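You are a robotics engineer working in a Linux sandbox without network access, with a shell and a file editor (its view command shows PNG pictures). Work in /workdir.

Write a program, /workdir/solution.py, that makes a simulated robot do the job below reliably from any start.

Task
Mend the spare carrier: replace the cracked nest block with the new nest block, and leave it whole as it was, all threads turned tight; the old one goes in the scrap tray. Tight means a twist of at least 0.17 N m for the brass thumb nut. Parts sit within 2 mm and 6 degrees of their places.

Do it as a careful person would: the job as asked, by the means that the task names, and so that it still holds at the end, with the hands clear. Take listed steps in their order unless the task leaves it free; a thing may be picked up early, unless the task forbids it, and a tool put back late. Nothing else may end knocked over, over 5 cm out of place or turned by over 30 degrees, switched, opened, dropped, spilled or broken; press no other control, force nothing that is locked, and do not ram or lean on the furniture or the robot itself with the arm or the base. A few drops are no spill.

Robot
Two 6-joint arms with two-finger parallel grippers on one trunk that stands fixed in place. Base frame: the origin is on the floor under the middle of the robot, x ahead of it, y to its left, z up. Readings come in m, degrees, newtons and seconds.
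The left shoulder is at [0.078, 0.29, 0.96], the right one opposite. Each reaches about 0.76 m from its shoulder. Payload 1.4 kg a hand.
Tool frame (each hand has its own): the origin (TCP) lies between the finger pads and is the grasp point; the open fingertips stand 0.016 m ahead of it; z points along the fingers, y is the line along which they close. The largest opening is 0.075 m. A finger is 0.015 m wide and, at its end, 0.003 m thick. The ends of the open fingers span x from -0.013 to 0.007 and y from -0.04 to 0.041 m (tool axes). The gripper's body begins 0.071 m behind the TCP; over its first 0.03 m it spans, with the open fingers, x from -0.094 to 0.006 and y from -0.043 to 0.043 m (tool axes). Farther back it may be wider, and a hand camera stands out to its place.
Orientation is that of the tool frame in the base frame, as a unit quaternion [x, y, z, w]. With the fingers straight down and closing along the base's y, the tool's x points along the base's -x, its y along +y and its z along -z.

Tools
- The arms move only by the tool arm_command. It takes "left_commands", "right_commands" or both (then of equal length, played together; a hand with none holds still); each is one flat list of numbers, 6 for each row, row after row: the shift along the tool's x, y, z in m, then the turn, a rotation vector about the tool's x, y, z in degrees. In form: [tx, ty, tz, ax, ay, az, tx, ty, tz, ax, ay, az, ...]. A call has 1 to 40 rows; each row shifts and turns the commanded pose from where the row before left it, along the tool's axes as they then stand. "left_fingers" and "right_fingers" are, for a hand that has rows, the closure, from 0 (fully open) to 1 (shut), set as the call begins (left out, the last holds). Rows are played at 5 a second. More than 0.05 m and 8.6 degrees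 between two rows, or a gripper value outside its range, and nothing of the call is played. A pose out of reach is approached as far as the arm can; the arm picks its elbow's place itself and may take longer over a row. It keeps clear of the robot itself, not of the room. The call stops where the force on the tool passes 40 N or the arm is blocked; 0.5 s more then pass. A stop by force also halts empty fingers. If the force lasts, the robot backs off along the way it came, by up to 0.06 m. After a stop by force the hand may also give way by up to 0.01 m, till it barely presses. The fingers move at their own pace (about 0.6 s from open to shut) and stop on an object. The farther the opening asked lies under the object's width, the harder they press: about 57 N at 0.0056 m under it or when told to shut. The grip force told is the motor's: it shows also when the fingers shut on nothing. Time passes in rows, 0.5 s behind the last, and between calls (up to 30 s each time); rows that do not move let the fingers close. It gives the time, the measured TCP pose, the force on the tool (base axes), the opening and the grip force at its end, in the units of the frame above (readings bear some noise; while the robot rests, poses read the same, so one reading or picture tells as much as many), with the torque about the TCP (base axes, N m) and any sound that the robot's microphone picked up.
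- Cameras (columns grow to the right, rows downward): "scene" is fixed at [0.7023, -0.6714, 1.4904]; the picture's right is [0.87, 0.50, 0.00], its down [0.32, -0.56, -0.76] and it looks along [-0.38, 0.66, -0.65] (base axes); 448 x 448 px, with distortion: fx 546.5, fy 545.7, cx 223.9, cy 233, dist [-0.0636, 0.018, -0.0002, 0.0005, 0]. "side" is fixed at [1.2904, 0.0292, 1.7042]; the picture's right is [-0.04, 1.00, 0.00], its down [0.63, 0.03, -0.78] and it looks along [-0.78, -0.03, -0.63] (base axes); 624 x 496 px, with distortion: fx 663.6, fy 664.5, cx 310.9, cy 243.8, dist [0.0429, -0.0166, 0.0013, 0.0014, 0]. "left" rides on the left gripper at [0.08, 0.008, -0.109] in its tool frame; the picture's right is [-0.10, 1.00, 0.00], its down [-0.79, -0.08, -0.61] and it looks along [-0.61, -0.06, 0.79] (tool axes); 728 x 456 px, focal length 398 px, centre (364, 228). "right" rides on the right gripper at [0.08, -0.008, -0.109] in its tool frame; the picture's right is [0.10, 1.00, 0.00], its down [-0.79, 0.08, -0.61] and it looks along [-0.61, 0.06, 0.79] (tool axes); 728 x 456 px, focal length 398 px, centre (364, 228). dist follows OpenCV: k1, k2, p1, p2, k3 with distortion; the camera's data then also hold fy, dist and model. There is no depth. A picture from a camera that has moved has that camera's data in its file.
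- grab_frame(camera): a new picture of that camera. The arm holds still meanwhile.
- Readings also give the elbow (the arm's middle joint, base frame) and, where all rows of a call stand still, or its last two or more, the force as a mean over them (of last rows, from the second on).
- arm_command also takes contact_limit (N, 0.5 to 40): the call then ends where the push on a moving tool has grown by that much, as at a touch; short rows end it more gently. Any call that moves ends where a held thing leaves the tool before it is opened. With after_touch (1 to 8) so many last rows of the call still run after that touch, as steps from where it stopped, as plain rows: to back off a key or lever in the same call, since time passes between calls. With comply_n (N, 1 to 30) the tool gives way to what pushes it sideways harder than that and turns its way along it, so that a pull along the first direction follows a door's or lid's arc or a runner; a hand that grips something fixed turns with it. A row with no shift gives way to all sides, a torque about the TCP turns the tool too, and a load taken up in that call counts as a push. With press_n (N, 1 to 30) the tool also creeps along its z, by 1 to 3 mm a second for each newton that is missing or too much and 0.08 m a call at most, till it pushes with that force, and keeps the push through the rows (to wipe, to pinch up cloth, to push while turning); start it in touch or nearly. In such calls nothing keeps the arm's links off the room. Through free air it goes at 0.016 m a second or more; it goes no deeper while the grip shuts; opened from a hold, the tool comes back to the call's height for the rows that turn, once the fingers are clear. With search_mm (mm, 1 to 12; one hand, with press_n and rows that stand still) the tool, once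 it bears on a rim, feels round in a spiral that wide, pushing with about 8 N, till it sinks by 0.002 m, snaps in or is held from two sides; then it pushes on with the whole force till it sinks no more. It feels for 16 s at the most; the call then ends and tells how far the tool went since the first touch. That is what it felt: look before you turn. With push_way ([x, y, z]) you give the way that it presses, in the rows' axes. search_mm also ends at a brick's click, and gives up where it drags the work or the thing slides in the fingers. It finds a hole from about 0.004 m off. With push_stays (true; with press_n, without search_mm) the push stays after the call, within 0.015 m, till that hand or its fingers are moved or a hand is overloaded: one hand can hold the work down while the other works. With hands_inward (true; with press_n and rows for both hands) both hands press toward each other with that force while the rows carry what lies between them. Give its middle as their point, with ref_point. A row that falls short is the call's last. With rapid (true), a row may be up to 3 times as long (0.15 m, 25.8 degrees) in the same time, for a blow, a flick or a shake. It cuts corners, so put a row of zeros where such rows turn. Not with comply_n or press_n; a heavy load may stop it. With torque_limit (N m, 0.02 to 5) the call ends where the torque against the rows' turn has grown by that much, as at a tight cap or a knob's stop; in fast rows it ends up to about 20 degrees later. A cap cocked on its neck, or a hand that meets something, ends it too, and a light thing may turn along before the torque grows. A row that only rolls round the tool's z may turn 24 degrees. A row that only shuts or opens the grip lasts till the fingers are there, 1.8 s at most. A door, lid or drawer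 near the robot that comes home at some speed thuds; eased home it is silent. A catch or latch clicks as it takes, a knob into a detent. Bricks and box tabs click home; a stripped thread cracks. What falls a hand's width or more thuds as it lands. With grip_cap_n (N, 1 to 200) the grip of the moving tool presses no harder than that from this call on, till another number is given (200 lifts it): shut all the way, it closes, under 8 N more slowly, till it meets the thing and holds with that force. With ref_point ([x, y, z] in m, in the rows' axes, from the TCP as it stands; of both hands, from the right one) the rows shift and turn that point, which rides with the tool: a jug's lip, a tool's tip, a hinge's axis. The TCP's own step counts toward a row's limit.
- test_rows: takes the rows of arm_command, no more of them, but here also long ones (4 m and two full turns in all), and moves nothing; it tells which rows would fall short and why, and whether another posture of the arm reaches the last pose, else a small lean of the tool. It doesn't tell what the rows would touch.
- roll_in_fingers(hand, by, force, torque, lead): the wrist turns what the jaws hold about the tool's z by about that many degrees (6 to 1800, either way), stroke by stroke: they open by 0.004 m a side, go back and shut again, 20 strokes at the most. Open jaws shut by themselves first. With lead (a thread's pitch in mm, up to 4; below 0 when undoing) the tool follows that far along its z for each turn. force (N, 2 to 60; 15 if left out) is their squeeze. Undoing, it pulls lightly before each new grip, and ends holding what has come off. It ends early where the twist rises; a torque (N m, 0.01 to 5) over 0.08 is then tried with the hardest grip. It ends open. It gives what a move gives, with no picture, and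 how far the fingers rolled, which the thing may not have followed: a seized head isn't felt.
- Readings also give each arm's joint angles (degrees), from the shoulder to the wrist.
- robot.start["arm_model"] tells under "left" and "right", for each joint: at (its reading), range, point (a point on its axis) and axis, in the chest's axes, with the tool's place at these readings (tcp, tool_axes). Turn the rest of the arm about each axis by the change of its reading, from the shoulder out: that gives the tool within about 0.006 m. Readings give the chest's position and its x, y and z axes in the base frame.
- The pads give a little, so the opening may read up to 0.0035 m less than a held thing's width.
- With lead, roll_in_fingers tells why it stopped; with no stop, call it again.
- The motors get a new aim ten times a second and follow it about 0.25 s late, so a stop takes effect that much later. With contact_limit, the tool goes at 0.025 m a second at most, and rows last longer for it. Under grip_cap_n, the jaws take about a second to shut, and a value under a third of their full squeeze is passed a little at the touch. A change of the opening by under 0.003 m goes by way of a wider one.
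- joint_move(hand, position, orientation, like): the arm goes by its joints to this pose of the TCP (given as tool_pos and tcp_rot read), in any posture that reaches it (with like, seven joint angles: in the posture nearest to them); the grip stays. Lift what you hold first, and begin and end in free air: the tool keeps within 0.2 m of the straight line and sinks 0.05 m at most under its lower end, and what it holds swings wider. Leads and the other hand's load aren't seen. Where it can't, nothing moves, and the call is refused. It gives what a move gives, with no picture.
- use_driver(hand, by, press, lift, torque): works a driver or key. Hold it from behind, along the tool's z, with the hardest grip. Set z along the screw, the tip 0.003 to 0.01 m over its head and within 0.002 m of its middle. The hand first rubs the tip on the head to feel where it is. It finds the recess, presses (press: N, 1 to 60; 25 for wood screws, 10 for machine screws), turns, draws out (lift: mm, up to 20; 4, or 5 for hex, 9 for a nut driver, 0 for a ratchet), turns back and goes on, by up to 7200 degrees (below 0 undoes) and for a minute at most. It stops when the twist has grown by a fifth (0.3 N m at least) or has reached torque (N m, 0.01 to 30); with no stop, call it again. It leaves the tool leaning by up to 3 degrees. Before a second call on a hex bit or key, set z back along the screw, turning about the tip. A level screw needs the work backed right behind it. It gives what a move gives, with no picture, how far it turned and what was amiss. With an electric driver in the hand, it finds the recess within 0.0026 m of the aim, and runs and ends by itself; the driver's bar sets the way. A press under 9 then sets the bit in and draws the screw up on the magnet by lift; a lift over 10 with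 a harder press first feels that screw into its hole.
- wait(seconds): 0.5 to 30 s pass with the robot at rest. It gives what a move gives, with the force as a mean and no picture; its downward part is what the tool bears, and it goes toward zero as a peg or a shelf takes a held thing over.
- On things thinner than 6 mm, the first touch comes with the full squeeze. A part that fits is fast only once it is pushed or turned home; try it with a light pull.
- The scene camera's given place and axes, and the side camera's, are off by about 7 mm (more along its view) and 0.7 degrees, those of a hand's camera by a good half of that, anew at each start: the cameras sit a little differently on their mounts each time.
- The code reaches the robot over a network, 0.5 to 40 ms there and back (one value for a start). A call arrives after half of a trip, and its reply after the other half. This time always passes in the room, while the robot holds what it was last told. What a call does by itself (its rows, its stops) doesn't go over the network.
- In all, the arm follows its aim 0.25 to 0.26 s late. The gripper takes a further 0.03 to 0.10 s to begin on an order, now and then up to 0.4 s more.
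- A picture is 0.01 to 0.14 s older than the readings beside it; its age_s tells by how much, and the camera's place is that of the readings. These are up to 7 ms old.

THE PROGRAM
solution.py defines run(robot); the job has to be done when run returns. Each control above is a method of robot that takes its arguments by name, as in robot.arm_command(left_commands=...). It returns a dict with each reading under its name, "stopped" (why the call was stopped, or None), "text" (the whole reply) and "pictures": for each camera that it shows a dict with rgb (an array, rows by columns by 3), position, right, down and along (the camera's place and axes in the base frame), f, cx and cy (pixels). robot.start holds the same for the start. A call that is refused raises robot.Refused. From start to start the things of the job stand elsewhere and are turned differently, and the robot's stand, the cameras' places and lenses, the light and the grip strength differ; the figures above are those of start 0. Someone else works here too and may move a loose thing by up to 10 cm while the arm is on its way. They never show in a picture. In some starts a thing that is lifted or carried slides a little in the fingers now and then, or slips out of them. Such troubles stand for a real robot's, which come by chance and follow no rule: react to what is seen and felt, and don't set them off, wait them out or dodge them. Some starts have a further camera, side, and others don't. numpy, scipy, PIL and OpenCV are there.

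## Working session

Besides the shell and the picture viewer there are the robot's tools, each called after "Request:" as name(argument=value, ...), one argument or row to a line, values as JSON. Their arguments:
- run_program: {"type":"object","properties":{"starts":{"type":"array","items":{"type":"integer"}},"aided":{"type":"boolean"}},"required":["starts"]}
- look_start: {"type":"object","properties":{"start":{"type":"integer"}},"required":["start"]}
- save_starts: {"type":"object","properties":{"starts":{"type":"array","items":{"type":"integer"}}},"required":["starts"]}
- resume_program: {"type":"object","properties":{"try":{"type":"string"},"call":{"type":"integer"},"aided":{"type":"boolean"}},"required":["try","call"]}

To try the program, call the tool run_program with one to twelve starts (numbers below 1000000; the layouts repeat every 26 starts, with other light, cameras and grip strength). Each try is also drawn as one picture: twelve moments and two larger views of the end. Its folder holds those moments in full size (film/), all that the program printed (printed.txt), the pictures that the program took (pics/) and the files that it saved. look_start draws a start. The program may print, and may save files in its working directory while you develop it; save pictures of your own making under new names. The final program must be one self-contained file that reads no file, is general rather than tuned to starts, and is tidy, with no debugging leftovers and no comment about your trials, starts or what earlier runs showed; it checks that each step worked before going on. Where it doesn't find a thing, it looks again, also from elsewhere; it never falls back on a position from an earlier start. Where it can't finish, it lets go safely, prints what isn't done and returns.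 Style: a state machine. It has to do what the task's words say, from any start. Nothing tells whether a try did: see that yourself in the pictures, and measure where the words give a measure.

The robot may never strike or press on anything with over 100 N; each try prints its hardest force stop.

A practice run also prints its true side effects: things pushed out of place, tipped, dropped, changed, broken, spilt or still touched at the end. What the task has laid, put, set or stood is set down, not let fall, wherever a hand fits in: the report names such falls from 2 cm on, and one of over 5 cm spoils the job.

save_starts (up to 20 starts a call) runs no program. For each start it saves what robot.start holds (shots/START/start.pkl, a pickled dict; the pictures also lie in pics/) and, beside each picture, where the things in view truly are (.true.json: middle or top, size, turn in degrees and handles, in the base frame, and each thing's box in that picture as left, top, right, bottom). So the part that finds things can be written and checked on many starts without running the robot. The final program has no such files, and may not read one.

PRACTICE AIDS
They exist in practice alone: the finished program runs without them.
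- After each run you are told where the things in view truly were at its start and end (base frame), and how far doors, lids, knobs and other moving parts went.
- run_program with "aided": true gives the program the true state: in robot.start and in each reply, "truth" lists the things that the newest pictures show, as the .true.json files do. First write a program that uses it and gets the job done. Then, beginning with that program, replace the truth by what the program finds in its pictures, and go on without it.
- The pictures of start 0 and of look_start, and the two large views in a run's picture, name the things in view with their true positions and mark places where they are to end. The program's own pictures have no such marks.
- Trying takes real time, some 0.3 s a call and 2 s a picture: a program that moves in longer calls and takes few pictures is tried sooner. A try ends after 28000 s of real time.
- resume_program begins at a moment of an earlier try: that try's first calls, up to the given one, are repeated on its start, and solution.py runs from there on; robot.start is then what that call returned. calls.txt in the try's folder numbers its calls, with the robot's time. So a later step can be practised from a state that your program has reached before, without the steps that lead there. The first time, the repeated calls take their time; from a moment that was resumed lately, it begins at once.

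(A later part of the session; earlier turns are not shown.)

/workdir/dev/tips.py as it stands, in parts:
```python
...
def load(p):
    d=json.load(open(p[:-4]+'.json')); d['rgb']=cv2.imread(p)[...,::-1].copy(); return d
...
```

Request:
run_program(
  starts=[232,210,236,104,116,119,226,5202],
  aided=true,
)

```text
start 232: the program ran to its end; ended at 902 s after 690 calls; force stops 0; side effects: none; picture: runs/042_start232/film.png
truly, at the start (base frame, m): new nest block middle [0.398, 0.208, 0.814], turned 91.0 degrees; strap clamp middle [0.468, 0.112, 0.838], turned -90.0 degrees; strap clamp middle [0.468, 0.008, 0.838], turned -90.0 degrees; brass thumb nut middle [0.468, 0.112, 0.851], turned -90.0 degrees; brass thumb nut middle [0.468, 0.008, 0.851], turned -90.0 degrees; cracked nest block middle [0.468, 0.06, 0.836], turned -90.0 degrees; scrap tray top [0.468, -0.15, 0.804], turned -90.0 degrees; spare carrier middle [0.468, 0.06, 0.828], turned -90.0 degrees; scrap tray middle [0.468, -0.15, 0.816], turned -90.0 degrees; spare part tray middle [0.48, 0.279, 0.804], turned -88.0 degrees; emergency stop button middle [0.66, 0.278, 0.881], slid to 0.0 (shut 0.0, open 0.007); start button middle [0.642, -0.125, 0.853], slid to -0.0 (shut 0.0, open 0.003); timer dial middle [0.644, -0.03, 0.859], turned to -60.0 degrees (shut -60.0, open 60.0); feed button middle [0.644, 0.345, 0.855], slid to -0.0 (shut 0.0, open 0.003); green pass box middle [0.68, 0.175, 0.817], turned -88.0 degrees
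truly, at the end (base frame, m): new nest block middle [0.463, 0.061, 0.836], turned 90.0 degrees; strap clamp middle [0.462, 0.114, 0.838], turned -88.0 degrees; strap clamp middle [0.463, 0.008, 0.838], turned -89.0 degrees; brass thumb nut middle [0.462, 0.113, 0.851], turned -114.0 degrees; brass thumb nut middle [0.463, 0.009, 0.851], turned -116.0 degrees; cracked nest block middle [0.465, -0.153, 0.818], turned -91.0 degrees; scrap tray top [0.468, -0.15, 0.804], turned -90.0 degrees; spare part tray middle [0.48, 0.279, 0.804], turned -88.0 degrees; feed button middle [0.644, 0.345, 0.855], slid to -0.0 (shut 0.0, open 0.003); scrap tray middle [0.468, -0.15, 0.816], turned -90.0 degrees
truly, parts that move: emergency stop button slides from 0 (shut) to 7 (open) mm: 0 at the start, 0 to 0 on the way, 0 at the end; start button slides from 0 (shut) to 3 (open) mm: -0 at the start, -0 to -0 on the way, -0 at the end; timer dial turns from -60 (shut) to 60 (open) degrees: -60 at the start, -60 to -60 on the way, -60 at the end; feed button slides from 0 (shut) to 3 (open) mm: -0 at the start, -0 to -0 on the way, -0 at the end; return button slides from 0 (shut) to 3 (open) mm: -0 at the start, -0 to -0 on the way, -0 at the end; store button slides from 0 (shut) to 3 (open) mm: -0 at the start, -0 to -0 on the way, -0 at the end; curing box lid turns from 0 (shut) to 105 (open) degrees: -0 at the start, -0 to -0 on the way, -0 at the end; main switch turns from 0 (shut) to 90 (open) degrees: 90 at the start, 90 to 90 on the way, 90 at the end
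loosen: the fingers shut to 0 mm, not on the nut
The carrier is mended.

start 210: the program ran to its end; ended at 983 s after 731 calls; force stops 0; side effects: none; picture: runs/042_start210/film.png
truly, at the start (base frame, m): new nest block middle [0.526, 0.327, 0.819], turned -107.0 degrees; strap clamp middle [0.518, 0.162, 0.838], turned -90.0 degrees; strap clamp middle [0.518, 0.058, 0.838], turned -90.0 degrees; brass thumb nut middle [0.518, 0.162, 0.851], turned -90.0 degrees; brass thumb nut middle [0.518, 0.058, 0.851], turned -90.0 degrees; cracked nest block middle [0.518, 0.11, 0.836], turned -90.0 degrees; scrap tray top [0.518, -0.1, 0.804], turned -90.0 degrees; scrap tray middle [0.518, -0.1, 0.816], turned -90.0 degrees; start button middle [0.692, -0.075, 0.853], slid to -0.0 (shut 0.0, open 0.003); spare part tray middle [0.545, 0.324, 0.804], turned -92.0 degrees; spare carrier middle [0.518, 0.11, 0.828], turned -90.0 degrees; timer dial middle [0.694, 0.02, 0.859], turned to -60.0 degrees (shut -60.0, open 60.0)
truly, at the end (base frame, m): new nest block middle [0.512, 0.112, 0.836], turned -88.0 degrees; strap clamp middle [0.511, 0.164, 0.838], turned -86.0 degrees; strap clamp middle [0.515, 0.06, 0.838], turned -89.0 degrees; brass thumb nut middle [0.51, 0.164, 0.851], turned -112.0 degrees; brass thumb nut middle [0.514, 0.06, 0.851], turned -115.0 degrees; cracked nest block middle [0.514, -0.087, 0.818], turned -135.0 degrees; scrap tray top [0.518, -0.1, 0.804], turned -90.0 degrees; spare part tray middle [0.545, 0.324, 0.804], turned -92.0 degrees
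truly, parts that move: start button slides from 0 (shut) to 3 (open) mm: -0 at the start, -0 to -0 on the way, -0 at the end; timer dial turns from -60 (shut) to 60 (open) degrees: -60 at the start, -60 to -60 on the way, -60 at the end; emergency stop button slides from 0 (shut) to 7 (open) mm: 0 at the start, 0 to 0 on the way, 0 at the end; feed button slides from 0 (shut) to 3 (open) mm: -0 at the start, -0 to -0 on the way, -0 at the end; return button slides from 0 (shut) to 3 (open) mm: -0 at the start, -0 to -0 on the way, -0 at the end; curing box lid turns from 0 (shut) to 105 (open) degrees: -0 at the start, -0 to -0 on the way, -0 at the end; nest switch turns from 0 (shut) to 90 (open) degrees: 0 at the start, 0 to 0 on the way, 0 at the end; test button slides from 0 (shut) to 3 (open) mm: -0 at the start, -0 to -0 on the way, -0 at the end
The carrier is mended.

start 236: the program ran to its end; ended at 1041 s after 814 calls; force stops 0; side effects: none; picture: runs/042_start236/film.png
truly, at the start (base frame, m): new nest block middle [0.526, 0.327, 0.819], turned -107.0 degrees; strap clamp middle [0.518, 0.162, 0.838], turned -90.0 degrees; strap clamp middle [0.518, 0.058, 0.838], turned -90.0 degrees; brass thumb nut middle [0.518, 0.162, 0.851], turned -90.0 degrees; brass thumb nut middle [0.518, 0.058, 0.851], turned -90.0 degrees; cracked nest block middle [0.518, 0.11, 0.836], turned -90.0 degrees; scrap tray top [0.518, -0.1, 0.804], turned -90.0 degrees; scrap tray middle [0.518, -0.1, 0.816], turned -90.0 degrees; spare carrier middle [0.518, 0.11, 0.828], turned -90.0 degrees; spare part tray middle [0.545, 0.324, 0.804], turned -92.0 degrees; start button middle [0.692, -0.075, 0.853], slid to -0.0 (shut 0.0, open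 0.003); emergency stop button middle [0.71, 0.328, 0.881], slid to 0.0 (shut 0.0, open 0.007); timer dial middle [0.694, 0.02, 0.859], turned to -60.0 degrees (shut -60.0, open 60.0); feed button middle [0.694, 0.395, 0.855], slid to -0.0 (shut 0.0, open 0.003)
truly, at the end (base frame, m): new nest block middle [0.513, 0.112, 0.836], turned -89.0 degrees; strap clamp middle [0.511, 0.163, 0.838], turned -87.0 degrees; strap clamp middle [0.515, 0.059, 0.838], turned -90.0 degrees; brass thumb nut middle [0.511, 0.163, 0.851], turned -112.0 degrees; brass thumb nut middle [0.515, 0.059, 0.851], turned -113.0 degrees; cracked nest block middle [0.513, -0.085, 0.818], turned -135.0 degrees; scrap tray top [0.518, -0.1, 0.804], turned -90.0 degrees; spare part tray middle [0.545, 0.324, 0.804], turned -92.0 degrees
truly, parts that move: start button slides from 0 (shut) to 3 (open) mm: -0 at the start, -0 to -0 on the way, -0 at the end; emergency stop button slides from 0 (shut) to 7 (open) mm: 0 at the start, 0 to 0 on the way, 0 at the end; timer dial turns from -60 (shut) to 60 (open) degrees: -60 at the start, -60 to -60 on the way, -60 at the end; feed button slides from 0 (shut) to 3 (open) mm: -0 at the start, -0 to -0 on the way, -0 at the end; curing box lid turns from 0 (shut) to 105 (open) degrees: -0 at the start, -0 to -0 on the way, -0 at the end; nest switch turns from 0 (shut) to 90 (open) degrees: 0 at the start, 0 to 0 on the way, 0 at the end; main switch turns from 0 (shut) to 90 (open) degrees: 90 at the start, 90 to 90 on the way, 90 at the end; store button slides from 0 (shut) to 3 (open) mm: -0 at the start, -0 to -0 on the way, -0 at the end
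loosen: the fingers do not get round the nut
The carrier is mended.

start 104: the program ran to its end; ended at 914 s after 673 calls; force stops 0; side effects: none; picture: runs/042_start104/film.png
truly, at the start (base frame, m): new nest block middle [0.453, 0.225, 0.819], turned 176.0 degrees; strap clamp middle [0.468, 0.062, 0.838], turned -90.0 degrees; strap clamp middle [0.468, -0.042, 0.838], turned -90.0 degrees; brass thumb nut middle [0.468, 0.062, 0.851], turned -90.0 degrees; brass thumb nut middle [0.468, -0.042, 0.851], turned -90.0 degrees; cracked nest block middle [0.468, 0.01, 0.836], turned -90.0 degrees; scrap tray top [0.468, -0.2, 0.804], turned -90.0 degrees; spare part tray middle [0.458, 0.194, 0.804], turned -94.0 degrees; spare carrier middle [0.468, 0.01, 0.828], turned -90.0 degrees; scrap tray middle [0.468, -0.2, 0.816], turned -90.0 degrees; emergency stop button middle [0.66, 0.228, 0.881], slid to 0.0 (shut 0.0, open 0.007); feed button middle [0.644, 0.295, 0.855], slid to -0.0 (shut 0.0, open 0.003); return button middle [0.644, 0.348, 0.855], slid to -0.0 (shut 0.0, open 0.003); green pass box middle [0.68, 0.125, 0.817], turned -88.0 degrees; timer dial middle [0.644, -0.08, 0.859], turned to -60.0 degrees (shut -60.0, open 60.0)
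truly, at the end (base frame, m): new nest block middle [0.465, 0.011, 0.836], turned -90.0 degrees; strap clamp middle [0.465, 0.062, 0.838], turned -90.0 degrees; strap clamp middle [0.466, -0.042, 0.838], turned -92.0 degrees; brass thumb nut middle [0.465, 0.062, 0.851], turned -118.0 degrees; brass thumb nut middle [0.465, -0.042, 0.851], turned -117.0 degrees; cracked nest block middle [0.465, -0.202, 0.818], turned -90.0 degrees; scrap tray top [0.468, -0.2, 0.804], turned -90.0 degrees; scrap tray middle [0.468, -0.2, 0.816], turned -90.0 degrees; spare part tray middle [0.459, 0.194, 0.804], turned -94.0 degrees; store button middle [0.642, 0.478, 0.843], slid to -0.0 (shut 0.0, open 0.003); test button middle [0.642, 0.445, 0.843], slid to -0.0 (shut 0.0, open 0.003); trim dial middle [0.65, 0.532, 0.849], turned to 0.0 degrees (shut -90.0, open 90.0); return button middle [0.644, 0.348, 0.855], slid to -0.0 (shut 0.0, open 0.003)
truly, parts that move: emergency stop button slides from 0 (shut) to 7 (open) mm: 0 at the start, 0 to 0 on the way, 0 at the end; feed button slides from 0 (shut) to 3 (open) mm: -0 at the start, -0 to -0 on the way, -0 at the end; return button slides from 0 (shut) to 3 (open) mm: -0 at the start, -0 to -0 on the way, -0 at the end; timer dial turns from -60 (shut) to 60 (open) degrees: -60 at the start, -60 to -60 on the way, -60 at the end; store button slides from 0 (shut) to 3 (open) mm: -0 at the start, -0 to -0 on the way, -0 at the end; test button slides from 0 (shut) to 3 (open) mm: -0 at the start, -0 to -0 on the way, -0 at the end; trim dial turns from -90 (shut) to 90 (open) degrees: 0 at the start, 0 to 0 on the way, 0 at the end; start button slides from 0 (shut) to 3 (open) mm: -0 at the start, -0 to -0 on the way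, -0 at the end
The carrier is mended.

start 116: the program ran to its end; ended at 792 s after 568 calls; force stops 0; side effects: none; picture: runs/042_start116/film.png
truly, at the start (base frame, m): new nest block middle [0.39, 0.258, 0.819], turned -68.0 degrees; strap clamp middle [0.418, 0.062, 0.838], turned -90.0 degrees; strap clamp middle [0.418, -0.042, 0.838], turned -90.0 degrees; brass thumb nut middle [0.418, 0.062, 0.851], turned -90.0 degrees; brass thumb nut middle [0.418, -0.042, 0.851], turned -90.0 degrees; cracked nest block middle [0.418, 0.01, 0.836], turned -90.0 degrees; scrap tray top [0.418, -0.2, 0.804], turned -90.0 degrees; spare part tray middle [0.393, 0.239, 0.804], turned -104.0 degrees; spare carrier middle [0.418, 0.01, 0.828], turned -90.0 degrees; scrap tray middle [0.418, -0.2, 0.816], turned -90.0 degrees; emergency stop button middle [0.61, 0.228, 0.881], slid to 0.0 (shut 0.0, open 0.007); feed button middle [0.594, 0.295, 0.855], slid to -0.0 (shut 0.0, open 0.003); timer dial middle [0.594, -0.08, 0.859], turned to -60.0 degrees (shut -60.0, open 60.0); start button middle [0.592, -0.175, 0.853], slid to -0.0 (shut 0.0, open 0.003); green pass box middle [0.63, 0.125, 0.817], turned -88.0 degrees; return button middle [0.594, 0.348, 0.855], slid to -0.0 (shut 0.0, open 0.003)
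truly, at the end (base frame, m): new nest block middle [0.414, 0.01, 0.836], turned -90.0 degrees; strap clamp middle [0.414, 0.062, 0.838], turned -88.0 degrees; strap clamp middle [0.415, -0.042, 0.838], turned -92.0 degrees; brass thumb nut middle [0.414, 0.062, 0.851], turned -113.0 degrees; brass thumb nut middle [0.414, -0.042, 0.851], turned -116.0 degrees; cracked nest block middle [0.415, -0.203, 0.818], turned -90.0 degrees; scrap tray top [0.418, -0.2, 0.804], turned -90.0 degrees; spare part tray middle [0.393, 0.239, 0.804], turned -104.0 degrees; scrap tray middle [0.418, -0.2, 0.816], turned -90.0 degrees; return button middle [0.594, 0.348, 0.855], slid to -0.0 (shut 0.0, open 0.003); feed button middle [0.594, 0.295, 0.855], slid to -0.0 (shut 0.0, open 0.003); nest switch middle [0.645, 0.35, 0.861], turned to 0.0 degrees (shut 0.0, open 90.0)
truly, parts that move: emergency stop button slides from 0 (shut) to 7 (open) mm: 0 at the start, 0 to 0 on the way, 0 at the end; feed button slides from 0 (shut) to 3 (open) mm: -0 at the start, -0 to -0 on the way, -0 at the end; timer dial turns from -60 (shut) to 60 (open) degrees: -60 at the start, -60 to -60 on the way, -60 at the end; start button slides from 0 (shut) to 3 (open) mm: -0 at the start, -0 to -0 on the way, -0 at the end; return button slides from 0 (shut) to 3 (open) mm: -0 at the start, -0 to -0 on the way, -0 at the end; store button slides from 0 (shut) to 3 (open) mm: -0 at the start, -0 to -0 on the way, -0 at the end; test button slides from 0 (shut) to 3 (open) mm: -0 at the start, -0 to -0 on the way, -0 at the end; nest switch turns from 0 (shut) to 90 (open) degrees: 0 at the start, 0 to 0 on the way, 0 at the end
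The carrier is mended.

start 119: the program ran to its end; ended at 900 s after 673 calls; force stops 0; side effects: none; picture: runs/042_start119/film.png
truly, at the start (base frame, m): new nest block middle [0.518, 0.165, 0.819], turned -109.0 degrees; strap clamp middle [0.468, 0.012, 0.838], turned -90.0 degrees; strap clamp middle [0.468, -0.092, 0.838], turned -90.0 degrees; brass thumb nut middle [0.468, 0.012, 0.851], turned -90.0 degrees; brass thumb nut middle [0.468, -0.092, 0.851], turned -90.0 degrees; cracked nest block middle [0.468, -0.04, 0.836], turned -90.0 degrees; scrap tray top [0.468, -0.25, 0.804], turned -90.0 degrees; scrap tray middle [0.468, -0.25, 0.816], turned -90.0 degrees; spare carrier middle [0.468, -0.04, 0.828], turned -90.0 degrees; spare part tray middle [0.514, 0.166, 0.804], turned -109.0 degrees; timer dial middle [0.644, -0.13, 0.859], turned to -60.0 degrees (shut -60.0, open 60.0); start button middle [0.642, -0.225, 0.853], slid to -0.0 (shut 0.0, open 0.003); emergency stop button middle [0.66, 0.178, 0.881], slid to 0.0 (shut 0.0, open 0.007)
truly, at the end (base frame, m): new nest block middle [0.465, -0.04, 0.836], turned -91.0 degrees; strap clamp middle [0.465, 0.012, 0.838], turned -88.0 degrees; strap clamp middle [0.465, -0.093, 0.838], turned -91.0 degrees; brass thumb nut middle [0.465, 0.012, 0.851], turned -114.0 degrees; brass thumb nut middle [0.464, -0.092, 0.851], turned -114.0 degrees; cracked nest block middle [0.465, -0.249, 0.818], turned -90.0 degrees; scrap tray top [0.468, -0.25, 0.804], turned -90.0 degrees; scrap tray middle [0.468, -0.25, 0.816], turned -90.0 degrees
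truly, parts that move: timer dial turns from -60 (shut) to 60 (open) degrees: -60 at the start, -60 to -60 on the way, -60 at the end; start button slides from 0 (shut) to 3 (open) mm: -0 at the start, -0 to -0 on the way, -0 at the end; emergency stop button slides from 0 (shut) to 7 (open) mm: 0 at the start, 0 to 0 on the way, 0 at the end; trim dial turns from -90 (shut) to 90 (open) degrees: 0 at the start, 0 to 0 on the way, 0 at the end; feed button slides from 0 (shut) to 3 (open) mm: -0 at the start, -0 to -0 on the way, -0 at the end; return button slides from 0 (shut) to 3 (open) mm: -0 at the start, -0 to -0 on the way, -0 at the end; curing box lid turns from 0 (shut) to 105 (open) degrees: -0 at the start, -0 to -0 on the way, -0 at the end; nest switch turns from 0 (shut) to 90 (open) degrees: 0 at the start, 0 to 0 on the way, 0 at the end
The carrier is mended.

start 226: the program ran to its end; ended at 779 s after 545 calls; force stops 0; side effects: none; picture: runs/042_start226/film.png
truly, at the start (base frame, m): new nest block middle [0.464, 0.21, 0.819], turned -10.0 degrees; strap clamp middle [0.418, 0.012, 0.838], turned -90.0 degrees; strap clamp middle [0.418, -0.092, 0.838], turned -90.0 degrees; brass thumb nut middle [0.418, 0.012, 0.851], turned -90.0 degrees; brass thumb nut middle [0.418, -0.092, 0.851], turned -90.0 degrees; cracked nest block middle [0.418, -0.04, 0.836], turned -90.0 degrees; scrap tray top [0.418, -0.25, 0.804], turned -90.0 degrees; scrap tray middle [0.418, -0.25, 0.816], turned -90.0 degrees; spare carrier middle [0.418, -0.04, 0.828], turned -90.0 degrees; spare part tray middle [0.474, 0.177, 0.804], turned -99.0 degrees; timer dial middle [0.594, -0.13, 0.859], turned to -60.0 degrees (shut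 -60.0, open 60.0); start button middle [0.592, -0.225, 0.853], slid to -0.0 (shut 0.0, open 0.003); emergency stop button middle [0.61, 0.178, 0.881], slid to 0.0 (shut 0.0, open 0.007); feed button middle [0.594, 0.245, 0.855], slid to -0.0 (shut 0.0, open 0.003); curing box middle [0.665, -0.175, 0.828], turned -90.0 degrees; return button middle [0.594, 0.298, 0.855], slid to -0.0 (shut 0.0, open 0.003)
truly, at the end (base frame, m): new nest block middle [0.414, -0.04, 0.836], turned -91.0 degrees; strap clamp middle [0.414, 0.012, 0.838], turned -89.0 degrees; strap clamp middle [0.414, -0.093, 0.838], turned -91.0 degrees; brass thumb nut middle [0.414, 0.012, 0.851], turned -114.0 degrees; brass thumb nut middle [0.414, -0.092, 0.851], turned -114.0 degrees; cracked nest block middle [0.413, -0.251, 0.818], turned -91.0 degrees; scrap tray top [0.418, -0.25, 0.804], turned -90.0 degrees; scrap tray middle [0.418, -0.25, 0.816], turned -90.0 degrees; return button middle [0.594, 0.298, 0.855], slid to -0.0 (shut 0.0, open 0.003); spare part tray middle [0.474, 0.177, 0.804], turned -99.0 degrees; feed button middle [0.594, 0.245, 0.855], slid to -0.0 (shut 0.0, open 0.003)
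truly, parts that move: timer dial turns from -60 (shut) to 60 (open) degrees: -60 at the start, -60 to -60 on the way, -60 at the end; start button slides from 0 (shut) to 3 (open) mm: -0 at the start, -0 to -0 on the way, -0 at the end; emergency stop button slides from 0 (shut) to 7 (open) mm: 0 at the start, 0 to 0 on the way, 0 at the end; feed button slides from 0 (shut) to 3 (open) mm: -0 at the start, -0 to -0 on the way, -0 at the end; return button slides from 0 (shut) to 3 (open) mm: -0 at the start, -0 to -0 on the way, -0 at the end; trim dial turns from -90 (shut) to 90 (open) degrees: 0 at the start, 0 to 0 on the way, 0 at the end; curing box lid turns from 0 (shut) to 105 (open) degrees: -0 at the start, -0 to -0 on the way, -0 at the end; nest switch turns from 0 (shut) to 90 (open) degrees: 0 at the start, 0 to 0 on the way, 0 at the end
The carrier is mended.

start 5202: the program ran to its end; ended at 1024 s after 787 calls; force stops 0; side effects: none; picture: runs/042_start5202/film.png
truly, at the start (base frame, m): new nest block middle [0.526, 0.327, 0.819], turned -107.0 degrees; strap clamp middle [0.518, 0.162, 0.838], turned -90.0 degrees; strap clamp middle [0.518, 0.058, 0.838], turned -90.0 degrees; brass thumb nut middle [0.518, 0.162, 0.851], turned -90.0 degrees; brass thumb nut middle [0.518, 0.058, 0.851], turned -90.0 degrees; cracked nest block middle [0.518, 0.11, 0.836], turned -90.0 degrees; scrap tray top [0.518, -0.1, 0.804], turned -90.0 degrees; scrap tray middle [0.518, -0.1, 0.816], turned -90.0 degrees; spare carrier middle [0.518, 0.11, 0.828], turned -90.0 degrees; spare part tray middle [0.545, 0.323, 0.804], turned -92.0 degrees
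truly, at the end (base frame, m): new nest block middle [0.514, 0.111, 0.836], turned -90.0 degrees; strap clamp middle [0.513, 0.163, 0.838], turned -88.0 degrees; strap clamp middle [0.515, 0.059, 0.838], turned -89.0 degrees; brass thumb nut middle [0.513, 0.163, 0.851], turned -114.0 degrees; brass thumb nut middle [0.514, 0.059, 0.851], turned -114.0 degrees; cracked nest block middle [0.512, -0.082, 0.818], turned -135.0 degrees; scrap tray top [0.518, -0.1, 0.804], turned -90.0 degrees; spare part tray middle [0.545, 0.323, 0.804], turned -92.0 degrees
truly, parts that move: timer dial turns from -60 (shut) to 60 (open) degrees: -60 at the start, -60 to -60 on the way, -60 at the end; emergency stop button slides from 0 (shut) to 7 (open) mm: 0 at the start, 0 to 0 on the way, 0 at the end; start button slides from 0 (shut) to 3 (open) mm: -0 at the start, -0 to -0 on the way, -0 at the end; feed button slides from 0 (shut) to 3 (open) mm: -0 at the start, -0 to -0 on the way, -0 at the end; main switch turns from 0 (shut) to 90 (open) degrees: 90 at the start, 90 to 90 on the way, 90 at the end; curing box lid turns from 0 (shut) to 105 (open) degrees: -0 at the start, -0 to -0 on the way, -0 at the end; nest switch turns from 0 (shut) to 90 (open) degrees: 0 at the start, 0 to 0 on the way, 0 at the end; test button slides from 0 (shut) to 3 (open) mm: -0 at the start, -0 to -0 on the way, -0 at the end
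swing_out: the fingers are 30 mm apart, not on the strap
The carrier is mended.
```

```bash
cd /workdir; for s in 232 236 5202; do echo "--- $s"; grep -n -B14 -A8 '^!! [ls]' runs/042_start$s/log.txt | cut -c1-170; done
```

```text
--- 232
94-   [119] settle miss [-0.9  0.8  1.3  0.1 -0.2 -0.1] F [11.7 -7.5  1. ]
95-   [121] jaws 0 -> 22.8 tip [  0.6 -52.7  28.9] F [-3.3  2.3  0. ]
96-   [125] see left C [456.1  58.6] 0.0 tip [ -0.6 -55.1  47.5] op 38.8 TRUE [0.467, 0.061, 0.828] -89.0 tilt 0
97-   [125] nut -1 seen 0.55 count 0.43 TRUE 0.42
98-   [129] settle miss [-0.6  0.5 -0.4  0.1  0.1 -0.1] F [-5.9  4.5 -2.2]
99-   [130] settle miss [ 0.6  0.6  1.8  0.1 -0.4 -0.2] F [-7.7  4.  -0.7]
100-   [133] settle miss [-0.3 -0.5  1.  -0.1  0.1  0. ] F [ 1.4 -1.5 -1.4]
101-   [134] jaws 0 -> 22.8 tip [  0.3 -52.1  33.7] F [-4.4  2.1 -0.6]
102-   [138] see left C [456.1  58.6] -0.0 tip [ -0.6 -52.1  43. ] op 38.8 TRUE [0.467, 0.06, 0.828] -89.0 tilt 0
103-   [138] nut -1 seen 0.98 count 0.86 TRUE 0.85
104-   [138] settle miss [ 0.6  0.1 -1.9 -0.  -0.  -0.1] F [-8.   5.4 -1.7]
105-   [139] settle miss [ 0.6  0.4 -1.1  0.1 -0.1 -1.1] F [-11.1   6.7  -1.6]
106-   [141] settle miss [ 0.7 -0.4  0.5 -0.1 -0.1  0. ] F [-8.3  4.6 -1.7]
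107-   [142] jaws 0 -> 0.0 tip [  1.2 -50.2  39.8] F [-9.4  5.7 -1.7]
108:!! loosen: the fingers shut to 0 mm, not on the nut
109-== loosen end -1 brown call 143 clock 206 real 390
110-   plan_turns ('left', 15, -110.0, 40.0)
111-   [146] see left C [456.3  58.1] 0.0 tip [ -0.  -51.2  49. ] op 39.1 TRUE [0.467, 0.06, 0.828] -89.0 tilt 0
112-   [148] see left C [456.4  58.1] 0.0 tip [  0.4 -53.2  52.7] op 39.1 TRUE [0.467, 0.06, 0.828] -89.0 tilt 0
113-   [150] see left C [455.9  58.1] -0.0 tip [ -0.2 -51.6  55.1] op 39.1 TRUE [0.467, 0.06, 0.828] -89.0 tilt 0
114-   [150] nut -1 seen 0.97 count 0.86 TRUE 0.84
115-   [155] settle miss [-0.6  0.1  2.8 -0.1 -0.  -0.1] F [ 3.4 -2.2 -1.2]
116-   [155] settle miss [-0.6  0.1 -3.2 -0.1 -0.  -0.1] F [ 3.4 -2.2 -1.2]
--- 236
129-   [175] settle miss [-1.6  0.3 -0.5  0.   0.2 -1. ] F [-11.9   4.2  -2. ]
130-   [176] settle miss [ 0.7 -0.2 -0.1 -0.  -0.1  0.1] F [ 2.1 -1.1  2.2]
131-   [177] jaws 0 -> 22.8 tip [ -0.9 -51.8  32.1] F [ 1.  -1.2  2. ]
132-   [181] see left C [523.7 111.9] 0.9 tip [ -1.2 -52.4  37.1] op 38.8 TRUE [0.516, 0.111, 0.828] -89.0 tilt 0
133-   [181] nut -1 seen 1.35 count 1.28 TRUE 1.26
134-   [183] settle miss [-0.5  0.6 -1.7 -0.  -0.   0.2] F [-4.8  3.2 -3. ]
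135-   [184] settle miss [-1.2 -0.5  0.8  0.1 -0.1 -1. ] F [-12.7   4.   -1.4]
136-   [186] settle miss [-0.6 -0.7  0.1 -0.   0.1 -0.1] F [2.6 0.  1.7]
137-   [187] jaws 0 -> 23.0 tip [ -1.2 -51.   32.1] F [-5.2  3.1  0.8]
138-   [191] see left C [523.7 112.1] 0.9 tip [ -0.  -53.4  43.1] op 39.0 TRUE [0.516, 0.111, 0.828] -89.0 tilt 0
139-   [191] nut -1 seen 1.6 count 1.60 TRUE 1.57
140-   [191] settle miss [ 0.   1.4 -0.7  0.1  0.1  0.2] F [-5.   2.4 -1.3]
141-   [192] settle miss [-1.8 -0.3 -0.3 -0.   0.2 -1.1] F [-12.    4.   -2.5]
142-   [197] settle miss [-2.4  0.6 -5.5  0.3  0.6 -0.1] F [ 0.8 -0.4  2.2]
143:!! loosen: the fingers do not get round the nut
144-== loosen end -1 brown call 198 clock 264 real 532
145-   plan_turns ('left', 25, -85.0, 30.0)
146-   [201] see left C [523.6 111.9] 0.9 tip [ -2.  -52.8  52.1] op 39.0 TRUE [0.516, 0.111, 0.828] -89.0 tilt 0
147-   [203] see left C [523.5 111.9] 0.9 tip [ -1.  -52.1  52.4] op 39.0 TRUE [0.516, 0.111, 0.828] -89.0 tilt 0
148-   [205] see left C [523.1 112.1] 0.9 tip [  1.4 -50.2  52. ] op 39.0 TRUE [0.516, 0.111, 0.828] -89.0 tilt 0
149-   [205] nut -1 seen 1.73 count 1.60 TRUE 0.56
150-   [208] settle miss [-1.4 -0.3 -1.7 -0.1  0.1 -0.2] F [2.4 0.4 2.7]
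151-   [208] settle miss [-1.4 -0.3 -7.7 -0.1  0.1 -0.2] F [2.4 0.4 2.7]
--- 5202
209-   [296] jaws 0 -> 22.7 tip [  1.2 -52.9  34.8] F [ 3.  -1.4  0. ]
210-   [300] see left C [523.4 111.4] 0.2 tip [ -1.1 -52.9  46.5] op 38.7 TRUE [0.517, 0.11, 0.828] -89.0 tilt 0
211-   [300] nut -1 seen 5.24 count 5.30 TRUE 5.14
212-   [300] settle miss [ 1.1  0.8 -0.8  0.4  0.1 -0.1] F [ 0.   1.8 -3.6]
213-== swing_out end -1 brown call 301 clock 398 real 760
214-   [304] see right C [516.5  95.9] -1.8 tip [-86.3 -73.1  85.5] op 75.0 TRUE [0.517, 0.11, 0.828] -89.0 tilt 0
215-   [307] see right C [511.  103.1] 0.1 tip [  5. -81.  42.] op 33.1 TRUE [0.517, 0.11, 0.828] -89.0 tilt 0
216-   [307] strap -1 [0.  9.5] TRUE 0 z 10 tilt 0
217-   [310] settle miss [-0.1 -0.5 -0.7 -0.6 -0.3  0. ] F [-6.8 -2.7 -0.8]
218-   [311] see right C [511.1 102.4] 0.1 tip [ -0.7 -78.5  35.7] op 33.1 TRUE [0.517, 0.11, 0.828] -89.0 tilt 0
219-   [312] settle miss [ 0.2  0.1  1.7  0.3 -0.3 -0.1] F [-9.5 -6.  -0.5]
220-   [313] see right C [511.3 102.6] 0.1 tip [ -1.1 -73.6  25.4] op 33.1 TRUE [0.517, 0.11, 0.828] -89.0 tilt 0
221-   [319] settle miss [ 0.8  0.2  4.2  0.1 -0.6  0.4] F [-0.2 -0.5  0.9]
222-   [320] jaws 0 -> 29.6 tip [  0.3 -69.2  18.4] F [5.1 2.  2.3]
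223:!! swing_out: the fingers are 30 mm apart, not on the strap
224-== swing_out end -1 brown call 322 clock 423 real 802
225-   [325] see right C [511.4 102.8] 0.1 tip [ -2.  -69.7  54. ] op 32.6 TRUE [0.516, 0.11, 0.828] -89.0 tilt 0
226-   [325] strap -1 [0.  9.4] TRUE 0 z 10 tilt 0
227-   [327] settle miss [-0.2  0.7 -0.9  0.  -0.4  0.1] F [-9.9 -3.5 -1.8]
228-   [328] see right C [511.2 102. ] 0.1 tip [  0.1 -79.7  35.1] op 32.6 TRUE [0.516, 0.11, 0.828] -89.0 tilt 0
229-   [331] settle miss [-0.1 -0.7  0.5 -0.   0.2 -0.1] F [0.8 0.4 0.9]
230-   [332] see right C [511.2 101.9] 0.0 tip [  0.4 -73.4  26.6] op 32.6 TRUE [0.516, 0.11, 0.828] -89.0 tilt 0
231-   [334] settle miss [ 1.4  0.6 -0.   0.3 -0.6  0.1] F [-9.3 -4.  -1.4]
```

```bash
cd /workdir; cat > dev/sendsview.py <<'EOF'
import sys,pickle,numpy as np
np.set_printoptions(suppress=True,linewidth=220,precision=2)
S=pickle.load(open(f'/workdir/runs/{sys.argv[1]}/sends.pkl','rb')); a,b=map(int,sys.argv[2:4])
for s in S:
    if a<=s['n']<=b:
        d=np.degrees
        print(s['n'],s['who'][-2:] if s['who'][-1]!='follow' else s['who'][-3:-1],'rows',s['rows'],'dq',d(s['q1']-s['q0'])[:4],'lead',d(s['l1'])[:4],'lagS',d(s['lag'][:,1]),'lagE',d(s['lag'][:,2]),'tip',s['tip'],'F',s['F'],'op',round(s['op'],1))
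EOF
python3 dev/sendsview.py 042_start232 112 143; echo; python3 dev/sendsview.py 042_start236 183 198; echo;  python3 dev/sendsview.py 042_start5202 312 321
```

```text
112 ['reach_nut', 'travel'] rows 8 dq [  5.01  40.54 -70.49  60.92] lead [ 0.31  1.17 -1.36  0.85] lagS [-1.52  1.12] lagE [-0.81  0.69] tip [ -1.7 -53.1  50.1] F [-6.5  5.3 -2.2] op 39.1
114 ['reach_nut', 'travel'] rows 9 dq [ -0.92  -7.11  12.87 -17.95] lead [-0.36 -1.43 -0.16 -0.14] lagS [-1.76  1.36] lagE [-0.81  0.69] tip [ -0.6 -51.6  52.9] F [ 9.6 -7.6  1.7] op 39.1
116 ['reach_nut', 'travel'] rows 9 dq [ -0.46   7.46 -14.62  18.96] lead [-0.51  1.84 -1.64  1.1 ] lagS [-1.75  1.35] lagE [-0.81  0.69] tip [  0.2 -52.   54.2] F [-8.1  5.4 -1.6] op 39.1
118 ['g', 'settle'] rows 1 dq [ 0.04  1.06  0.48 -0.67] lead [ 0.58 -0.41  2.12 -1.82] lagS [-1.76  1.36] lagE [-0.84  0.68] tip [  0.2 -51.   45.2] F [ 3.4 -2.3  2.5] op 39.1
119 ['take_nut', 'move'] rows 4 dq [ 0.    0.01  3.51 -3.73] lead [ 0.59 -2.35  1.65 -1.18] lagS [-1.76  1.36] lagE [-0.86  0.86] tip [  0.9 -52.8  29.8] F [11.7 -7.5  1. ] op 39.1
120 ['g', 'jaws'] rows 1 dq [ 0.03 -0.35  1.13 -0.86] lead [ 0.25 -0.63 -0.67  0.36] lagS [-1.77  1.37] lagE [-0.88  0.82] tip [  0.3 -52.3  27.7] F [ 6.9 -3.2  0.7] op 39.1
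121 ['g', 'jaws'] rows 1 dq [ 0.   -0.03 -0.23  0.17] lead [ 0.25 -0.6  -0.44  0.2 ] lagS [-1.77  1.37] lagE [-0.88  0.82] tip [  0.6 -52.7  28.9] F [-3.3  2.3  0. ] op 22.8
122 ['roll', 'move'] rows 11 dq [ 1.08 -0.37  0.71 -0.84] lead [ 0.68  1.17 -1.11  1.04] lagS [-1.77  1.37] lagE [-0.88  0.82] tip [  0.8 -51.   28.9] F [-9.4  8.4 -0.6] op 22.8
123 ['g', 'jaws'] rows 1 dq [ 0.35  0.17 -0.72  0.84] lead [ 0.33  1.   -0.39  0.2 ] lagS [-1.76  1.36] lagE [-0.88  0.82] tip [ -0.2 -52.6  30.7] F [-9.4  7.4 -1.1] op 38.8
124 ['release_nut', 'move'] rows 4 dq [-0.09 -0.19 -3.52  3.11] lead [-0.58  0.22  0.51 -0.42] lagS [-1.77  1.37] lagE [-0.88  0.82] tip [  0.5 -54.2  47.8] F [-8.5  6.  -2.3] op 38.8
126 ['g', 'settle'] rows 1 dq [-0.22  0.23  1.99 -1.12] lead [-0.45  0.13  0.15 -0.66] lagS [-1.77  1.37] lagE [-0.89  0.78] tip [ -2.1 -50.7  36.7] F [ 2.7 -3.4  1.9] op 38.8
127 ['g', 'settle'] rows 1 dq [ 0.   -0.21 -1.5   0.79] lead [-0.23  0.4  -0.46  0.26] lagS [-1.76  1.36] lagE [-0.89  0.55] tip [  0.4 -52.8  45.2] F [-6.4  4.7 -1.8] op 38.8
128 ['g', 'settle'] rows 1 dq [ 0.    0.08  1.9  -1.32] lead [-0.23  0.34 -0.47 -0.1 ] lagS [-1.77  1.37] lagE [-0.67  0.55] tip [ -1.5 -51.2  36.1] F [-0.7  0.6  0. ] op 38.8
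129 ['g', 'settle'] rows 1 dq [-0.01  0.01 -1.23  0.64] lead [-0.22  0.41 -0.69  0.52] lagS [-1.76  1.36] lagE [-0.67  0.32] tip [  0.6 -52.5  41.5] F [-5.9  4.5 -2.2] op 38.8
130 ['roll', 'move'] rows 9 dq [-1.18  0.68 -0.79  0.98] lead [-0.47  1.   -0.32  0.28] lagS [-1.77  1.37] lagE [-0.6   0.32] tip [ -0.6 -52.6  39.3] F [-7.7  4.  -0.7] op 38.8
131 ['take_nut', 'move'] rows 3 dq [-0.02  0.18  2.85 -2.58] lead [-0.47 -1.59  0.32 -0.51] lagS [-1.77  1.37] lagE [-0.67  0.39] tip [ -0.8 -51.1  25.2] F [ 7.5 -6.3 -1.1] op 38.8
132 ['g', 'settle'] rows 1 dq [ 0.   -0.53  0.17 -0.17] lead [-0.23 -1.98  0.22 -0.32] lagS [-1.76  1.36] lagE [-0.73  0.44] tip [  0.1 -51.6  28.8] F [ 8.8 -5.9  0.4] op 38.8
133 ['g', 'settle'] rows 1 dq [ 0.   -0.22  0.13 -0.08] lead [-0.25 -0.74 -1.48  1.14] lagS [-1.84  1.37] lagE [-0.73  0.44] tip [  0.3 -51.5  30.1] F [ 1.4 -1.5 -1.4] op 38.8
134 ['g', 'jaws'] rows 1 dq [ 0.    0.04 -0.9   0.8 ] lead [-0.25 -0.79 -0.58  0.34] lagS [-1.84  1.37] lagE [-0.96  0.44] tip [  0.3 -52.1  33.7] F [-4.4  2.1 -0.6] op 22.8
135 ['roll', 'move'] rows 11 dq [ 1.33 -0.06  0.24 -0.57] lead [ 0.38  1.11 -0.11  0.07] lagS [-1.84  1.37] lagE [-0.96  0.44] tip [ -1.6 -53.7  33.1] F [-8.7  7.5 -0.7] op 22.8
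136 ['g', 'jaws'] rows 1 dq [ 0.05  0.02 -0.11  0.15] lead [ 0.34  1.08 -0.   -0.08] lagS [-1.84  1.36] lagE [-0.96  0.44] tip [ -0.6 -53.5  33.4] F [-3.   2.9  0.4] op 38.8
137 ['release_nut', 'move'] rows 3 dq [-0.03 -0.19 -1.8   1.97] lead [-0.46  0.64 -0.8   0.4 ] lagS [-1.84  1.37] lagE [-0.96  0.44] tip [ -0.8 -52.5  42.9] F [-8.   5.4 -1.7] op 38.8
139 ['roll', 'move'] rows 9 dq [-1.2   0.15 -0.11  0.12] lead [-0.52  1.63 -1.21  0.99] lagS [-1.82  1.36] lagE [-0.96  0.48] tip [ -0.6 -52.4  42.2] F [-11.1   6.7  -1.6] op 38.8
140 ['take_nut', 'move'] rows 4 dq [-0.03  0.19  2.88 -2.5 ] lead [-0.49  1.34 -0.15 -0.2 ] lagS [-1.81  1.36] lagE [-0.96  0.52] tip [ -1.3 -52.   28. ] F [-0.7 -0.7  1.5] op 38.8
141 ['g', 'settle'] rows 1 dq [ 0.   -0.04 -0.51  0.46] lead [-0.23  0.7  -1.32  0.83] lagS [-1.8   1.36] lagE [-0.95  0.54] tip [ -0.7 -51.6  30.5] F [-8.3  4.6 -1.7] op 38.8
142 ['g', 'jaws'] rows 1 dq [ 0.   -0.35 -1.45  1.41] lead [-0.23  1.05  0.13 -0.58] lagS [-1.8   1.36] lagE [-1.05  0.54] tip [  1.2 -50.2  39.8] F [-9.4  5.7 -1.7] op 0.0
143 ['back_off', 'move'] rows 3 dq [ 0.    0.46 -5.34  4.53] lead [-0.23  1.55 -1.21  1.04] lagS [-1.8   1.37] lagE [-1.05  0.54] tip [  2.1 -50.9  59.5] F [-10.4   6.8  -2.4] op 0.0

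183 ['g', 'settle'] rows 1 dq [ 0.    0.13 -1.39  1.01] lead [-0.27 -0.62 -0.57  0.47] lagS [-1.8   1.39] lagE [-1.23  0.56] tip [  0.5 -52.7  44.1] F [-4.8  3.2 -3. ] op 38.8
184 ['roll', 'move'] rows 7 dq [-7.35 -1.08  2.71 -2.73] lead [-0.4   1.33 -1.1   1.17] lagS [-1.8  1.4] lagE [-1.    0.56] tip [  1.3 -51.6  41.6] F [-12.7   4.   -1.4] op 38.8
185 ['take_nut', 'move'] rows 3 dq [ 0.   -0.09  1.79 -1.84] lead [ 0.25  1.04  0.92 -0.6 ] lagS [-1.8  1.4] lagE [-0.99  0.58] tip [  1.8 -52.8  34.8] F [ 0.5 -1.3  3.2] op 38.8
186 ['g', 'settle'] rows 1 dq [ 0.04  0.    0.46 -0.07] lead [ 0.58  0.66  0.44 -0.15] lagS [-1.8  1.4] lagE [-0.98  0.59] tip [  0.7 -51.3  32.3] F [2.6 0.  1.7] op 38.8
187 ['g', 'jaws'] rows 1 dq [ 0.06 -0.07  0.14  0.29] lead [ 0.52  0.73  0.31 -0.44] lagS [-1.8  1.4] lagE [-0.98  0.58] tip [ -1.2 -51.   32.1] F [-5.2  3.1  0.8] op 23.0
188 ['roll', 'move'] rows 9 dq [ 7.43  0.83 -1.74  1.61] lead [ 0.33  1.41 -1.03  0.51] lagS [-1.79  1.39] lagE [-0.98  0.58] tip [ -1.9 -52.6  32.6] F [-9.3  6.  -0.3] op 23.0
189 ['g', 'jaws'] rows 1 dq [ 0.   -0.02 -0.03  0.08] lead [ 0.33  1.43 -0.99  0.44] lagS [-1.79  1.39] lagE [-0.98  0.58] tip [ -1.9 -52.5  32.9] F [-1.1  1.2 -0.7] op 39.0
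190 ['release_nut', 'move'] rows 3 dq [-0.07  0.08 -2.3   1.94] lead [-0.59  1.39 -0.96  0.72] lagS [-1.79  1.39] lagE [-0.98  0.58] tip [ -0.3 -53.   42.5] F [-5.   2.4 -1.3] op 39.0
192 ['roll', 'move'] rows 7 dq [-7.37 -1.    2.08 -2.38] lead [-0.47  1.49 -1.13  1.34] lagS [-1.8  1.4] lagE [-0.98  0.59] tip [  2.  -51.8  42.7] F [-12.    4.   -2.5] op 39.0
193 ['take_nut', 'move'] rows 4 dq [-0.   -0.25  3.39 -2.36] lead [-0.25  1.66 -0.51 -0.08] lagS [-1.8  1.4] lagE [-0.97  0.61] tip [ -1.7 -51.   29.5] F [-2.3  1.8  1.3] op 39.0
194 ['g', 'settle'] rows 1 dq [ 0.    0.2  -2.19  0.99] lead [-0.23  0.39  0.63 -0.14] lagS [-1.79  1.39] lagE [-0.97  0.61] tip [  3.1 -53.   38.1] F [-11.    3.1  -1.7] op 39.0
195 ['g', 'settle'] rows 1 dq [ 0.    0.08 -0.19  0.5 ] lead [-0.23  0.29  2.03 -1.68] lagS [-1.81  1.4 ] lagE [-0.74  0.61] tip [  1.7 -52.5  38.1] F [-2.6  0.7  2. ] op 39.0
196 ['g', 'settle'] rows 1 dq [ 0.    0.    0.02 -0.02] lead [-0.23  0.33  2.   -1.68] lagS [-1.8  1.4] lagE [-0.74  0.84] tip [  1.7 -52.5  38. ] F [-3.   0.7  1.3] op 39.0
197 ['g', 'settle'] rows 1 dq [-0.   -0.13  0.29 -0.45] lead [-0.23  0.43  2.05 -1.56] lagS [-1.8  1.4] lagE [-0.74  1.07] tip [  2.5 -52.7  37.9] F [ 0.8 -0.4  2.2] op 39.0
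198 ['back_off', 'move'] rows 4 dq [ 0.    0.19 -3.99  4.38] lead [-0.24  1.66 -2.56  1.49] lagS [-1.8  1.4] lagE [-0.74  1.3 ] tip [  0.3 -51.4  53.5] F [-10.9   3.5  -1.9] op 39.0

312 ['take_heel', 'move'] rows 3 dq [ 0.77  1.55 -0.82 -0.69] lead [ 0.49  1.07 -0.4  -1.27] lagS [-1.93  1.53] lagE [-1.01  0.65] tip [ -0.3 -73.4  25.3] F [-9.5 -6.  -0.5] op 33.1
314 ['take_heel', 'move'] rows 3 dq [ 0.44  0.79 -0.34 -0.72] lead [ 0.44  1.26 -0.82 -0.99] lagS [-1.94  1.54] lagE [-1.    0.65] tip [ -0.8 -69.6  20.3] F [-10.4  -5.5  -0.5] op 33.1
315 ['g', 'settle'] rows 1 dq [ 0.    0.04 -0.21  0.22] lead [ 0.23  0.59 -1.13  0.68] lagS [-1.94  1.54] lagE [-0.99  0.65] tip [ -0.8 -69.5  21. ] F [-4.9 -2.8 -0.5] op 33.1
316 ['g', 'settle'] rows 1 dq [-0.05 -0.11  0.24 -0.29] lead [-0.67  0.67 -0.8   0.6 ] lagS [-1.95  1.55] lagE [-1.11  0.65] tip [ -0.4 -69.6  21.1] F [-4. -1. -1.] op 33.1
317 ['g', 'settle'] rows 1 dq [ 0.    0.04 -0.84  0.59] lead [-0.29  0.63 -0.55  0.29] lagS [-1.95  1.55] lagE [-1.11  0.65] tip [  0.8 -68.7  24.8] F [-9.6 -4.  -0.8] op 33.1
318 ['g', 'settle'] rows 1 dq [ 0.    0.23  0.92 -0.63] lead [-0.27  0.36  0.27 -0.43] lagS [-1.95  1.55] lagE [-0.88  0.65] tip [ -1.2 -69.8  18.3] F [4.1 2.  2.5] op 33.1
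319 ['g', 'settle'] rows 1 dq [-0.01 -0.15  0.38 -0.62] lead [-0.27  0.49 -0.16 -0.56] lagS [-1.94  1.54] lagE [-0.88  0.42] tip [ -0.8 -69.4  18.3] F [-0.2 -0.5  0.9] op 33.1
320 ['g', 'jaws'] rows 1 dq [-0.01  0.15 -0.28 -0.01] lead [-0.25  0.34  0.12 -0.55] lagS [-1.95  1.55] lagE [-0.88  0.42] tip [  0.3 -69.2  18.4] F [5.1 2.  2.3] op 29.6
321 ['g', 'jaws'] rows 1 dq [ 0.   -0.14  0.31 -0.47] lead [-0.25  0.48 -0.19 -0.09] lagS [-1.95  1.55] lagE [-0.88  0.42] tip [  1.  -69.1  18.5] F [5.2 2.8 1.5] op 41.6
```

```bash
cd /workdir; cat > dev/nutstat.py <<'EOF'
import sys,pickle,glob,re,numpy as np
np.set_printoptions(suppress=True,linewidth=220,precision=1)
for pat in sys.argv[1:]:
  for d in sorted(glob.glob(f'/workdir/runs/{pat}')):
    try: S=pickle.load(open(d+'/sends.pkl','rb'))
    except Exception: continue
    grip=[];back=[];low=[];hold=[];ns=0
    for i,s in enumerate(S):
        w=s['who']
        if s['tip'] is None: continue
        if 'take_nut' in w and w[-1]=='jaws' and s['op']<30: grip.append(s['tip'][2])
        if 'roll' in w and s['rows']>5:
            (back if s['op']>30 else hold).append(min(s['tip'][2],S[i-1]['tip'][2]))
        if any(x in w for x in('take_nut','release_nut','ready_at_nut')): low.append(s['tip'][2]); ns+=w[-1]=='settle'
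    q=lambda a: np.percentile(a,[0,5,50,95,100]) if len(a) else None
    L=open(d+'/log.txt').read(); e=[float(a)-float(b) for a,b in re.findall(r'nut -?1 seen (-?[\d.]+) count (-?[\d.]+)',L)]
    print(d.split('/')[-1],'n',len(grip),'settles',ns,'grip',q(grip),'back',q(back),'hold',q(hold),'min',min(low) if low else None,'seen-count',q(e),'None',L.count('seen None'))
EOF
python3 dev/nutstat.py '042*' '034*' '035_start11[4-9]'
```

```text
042_start104 n 49 settles 52 grip [26.1 27.5 30.7 34.  35.2] back [37.1 38.3 40.8 45.  45.3] hold [26.1 27.1 30.7 34.  35. ] min 25.1 seen-count [-0.3 -0.1  0.1  0.5  0.6] None 0
042_start116 n 41 settles 13 grip [27.3 28.4 30.3 32.4 33.7] back [38.5 38.9 41.  44.5 45.8] hold [27.2 28.1 30.1 32.6 33.3] min 27.3 seen-count [-0.2 -0.   0.2  0.5  0.5] None 0
042_start119 n 53 settles 43 grip [26.4 27.7 31.2 34.4 34.9] back [38.1 39.1 41.1 44.3 44.8] hold [26.4 27.7 31.1 34.1 34.6] min 26.4 seen-count [-0.3 -0.2  0.1  0.5  0.5] None 0
042_start210 n 54 settles 70 grip [27.4 28.4 31.6 34.8 35.7] back [37.4 37.8 41.1 43.8 44.6] hold [27.4 28.  31.6 34.2 35.7] min 26.9 seen-count [-0.4 -0.3  0.1  0.4  0.4] None 0
042_start226 n 40 settles 12 grip [27.2 28.4 30.6 33.  34.3] back [37.5 38.5 40.8 42.5 44. ] hold [27.2 28.3 30.4 33.1 33.5] min 26.5 seen-count [-0.2 -0.1  0.2  0.4  0.4] None 0
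042_start232 n 48 settles 81 grip [27.  27.8 30.1 36.4 39.8] back [35.9 38.  40.9 43.8 45. ] hold [27.  28.1 30.  35.9 36.2] min 25.2 seen-count [-0.2 -0.1  0.1  0.5  0.5] None 0
042_start236 n 60 settles 102 grip [27.1 27.4 31.5 35.6 36. ] back [37.4 38.9 41.5 44.6 46.2] hold [26.9 27.2 31.5 34.8 36. ] min 27.1 seen-count [-0.3 -0.2  0.1  0.5  0.6] None 0
042_start5202 n 58 settles 77 grip [27.1 27.6 31.1 35.5 38.7] back [36.  38.4 41.4 44.5 45.4] hold [27.1 27.6 31.  35.5 38.7] min 26.7 seen-count [-0.3 -0.1  0.1  0.4  0.4] None 0
034_start210 n 58 settles 35 grip [28.4 30.4 32.5 35.2 35.9] back [28.4 29.  31.9 34.  34.2] hold [28.4 30.  32.3 34.8 35.3] min 28.4 seen-count [-0.2 -0.1  0.1  0.4  0.5] None 0
034_start214 n 42 settles 54 grip [27.  27.8 31.1 34.7 35. ] back [27.9 28.  31.  34.5 35.1] hold [27.  27.7 30.9 34.4 34.9] min 24.8 seen-count [-0.3 -0.   0.1  0.4  0.4] None 0
034_start236 n 59 settles 50 grip [27.1 29.6 32.5 35.  36.5] back [28.5 29.5 31.8 34.5 35.1] hold [27.  29.5 32.  34.8 36.5] min 27.1 seen-count [-0.3 -0.1  0.1  0.6  0.7] None 0
034_start240 n 42 settles 46 grip [29.1 29.2 31.7 34.  34.8] back [28.9 29.1 31.5 33.8 34.4] hold [28.6 29.1 31.4 33.6 34.2] min 24.8 seen-count [-0.3  0.   0.1  0.4  0.4] None 0
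035_start114 n 18 settles 4 grip [30.5 30.7 31.5 32.9 33.7] back [30.2 30.6 31.6 32.8 33.5] hold [30.5 30.7 31.5 32.9 33.7] min 30.5 seen-count [-0.   0.   0.1  0.2  0.3] None 0
035_start115 n 22 settles 6 grip [28.1 29.2 32.2 34.3 35.3] back [28.8 29.6 32.  34.2 34.8] hold [28.1 29.2 32.2 34.3 35.3] min 28.1 seen-count [-0.  -0.   0.1  0.3  0.4] None 0
035_start116 n 19 settles 27 grip [28.4 28.4 30.7 32.2 33.3] back [29.3 29.5 31.4 33.3 35.1] hold [28.4 28.4 30.7 32.3 33.3] min 28.4 seen-count [0.  0.  0.1 0.2 0.2] None 0
035_start117 n 22 settles 11 grip [25.3 29.  31.1 33.6 34. ] back [26.2 28.3 31.5 33.8 34. ] hold [25.3 29.  31.1 33.4 33.6] min 25.3 seen-count [0.  0.1 0.1 0.1 0.3] None 0
035_start118 n 20 settles 10 grip [29.6 30.2 32.4 35.2 36.2] back [30.6 30.8 32.2 34.1 34.5] hold [29.6 30.1 32.1 33.9 34.2] min 29.6 seen-count [0.1 0.1 0.1 0.3 0.3] None 0
035_start119 n 26 settles 4 grip [29.8 30.5 32.7 35.4 36.1] back [30.7 31.5 32.3 34.3 34.6] hold [29.8 30.5 32.7 35.4 36.1] min 29.8 seen-count [-0.  -0.   0.1  0.2  0.4] None 0
```

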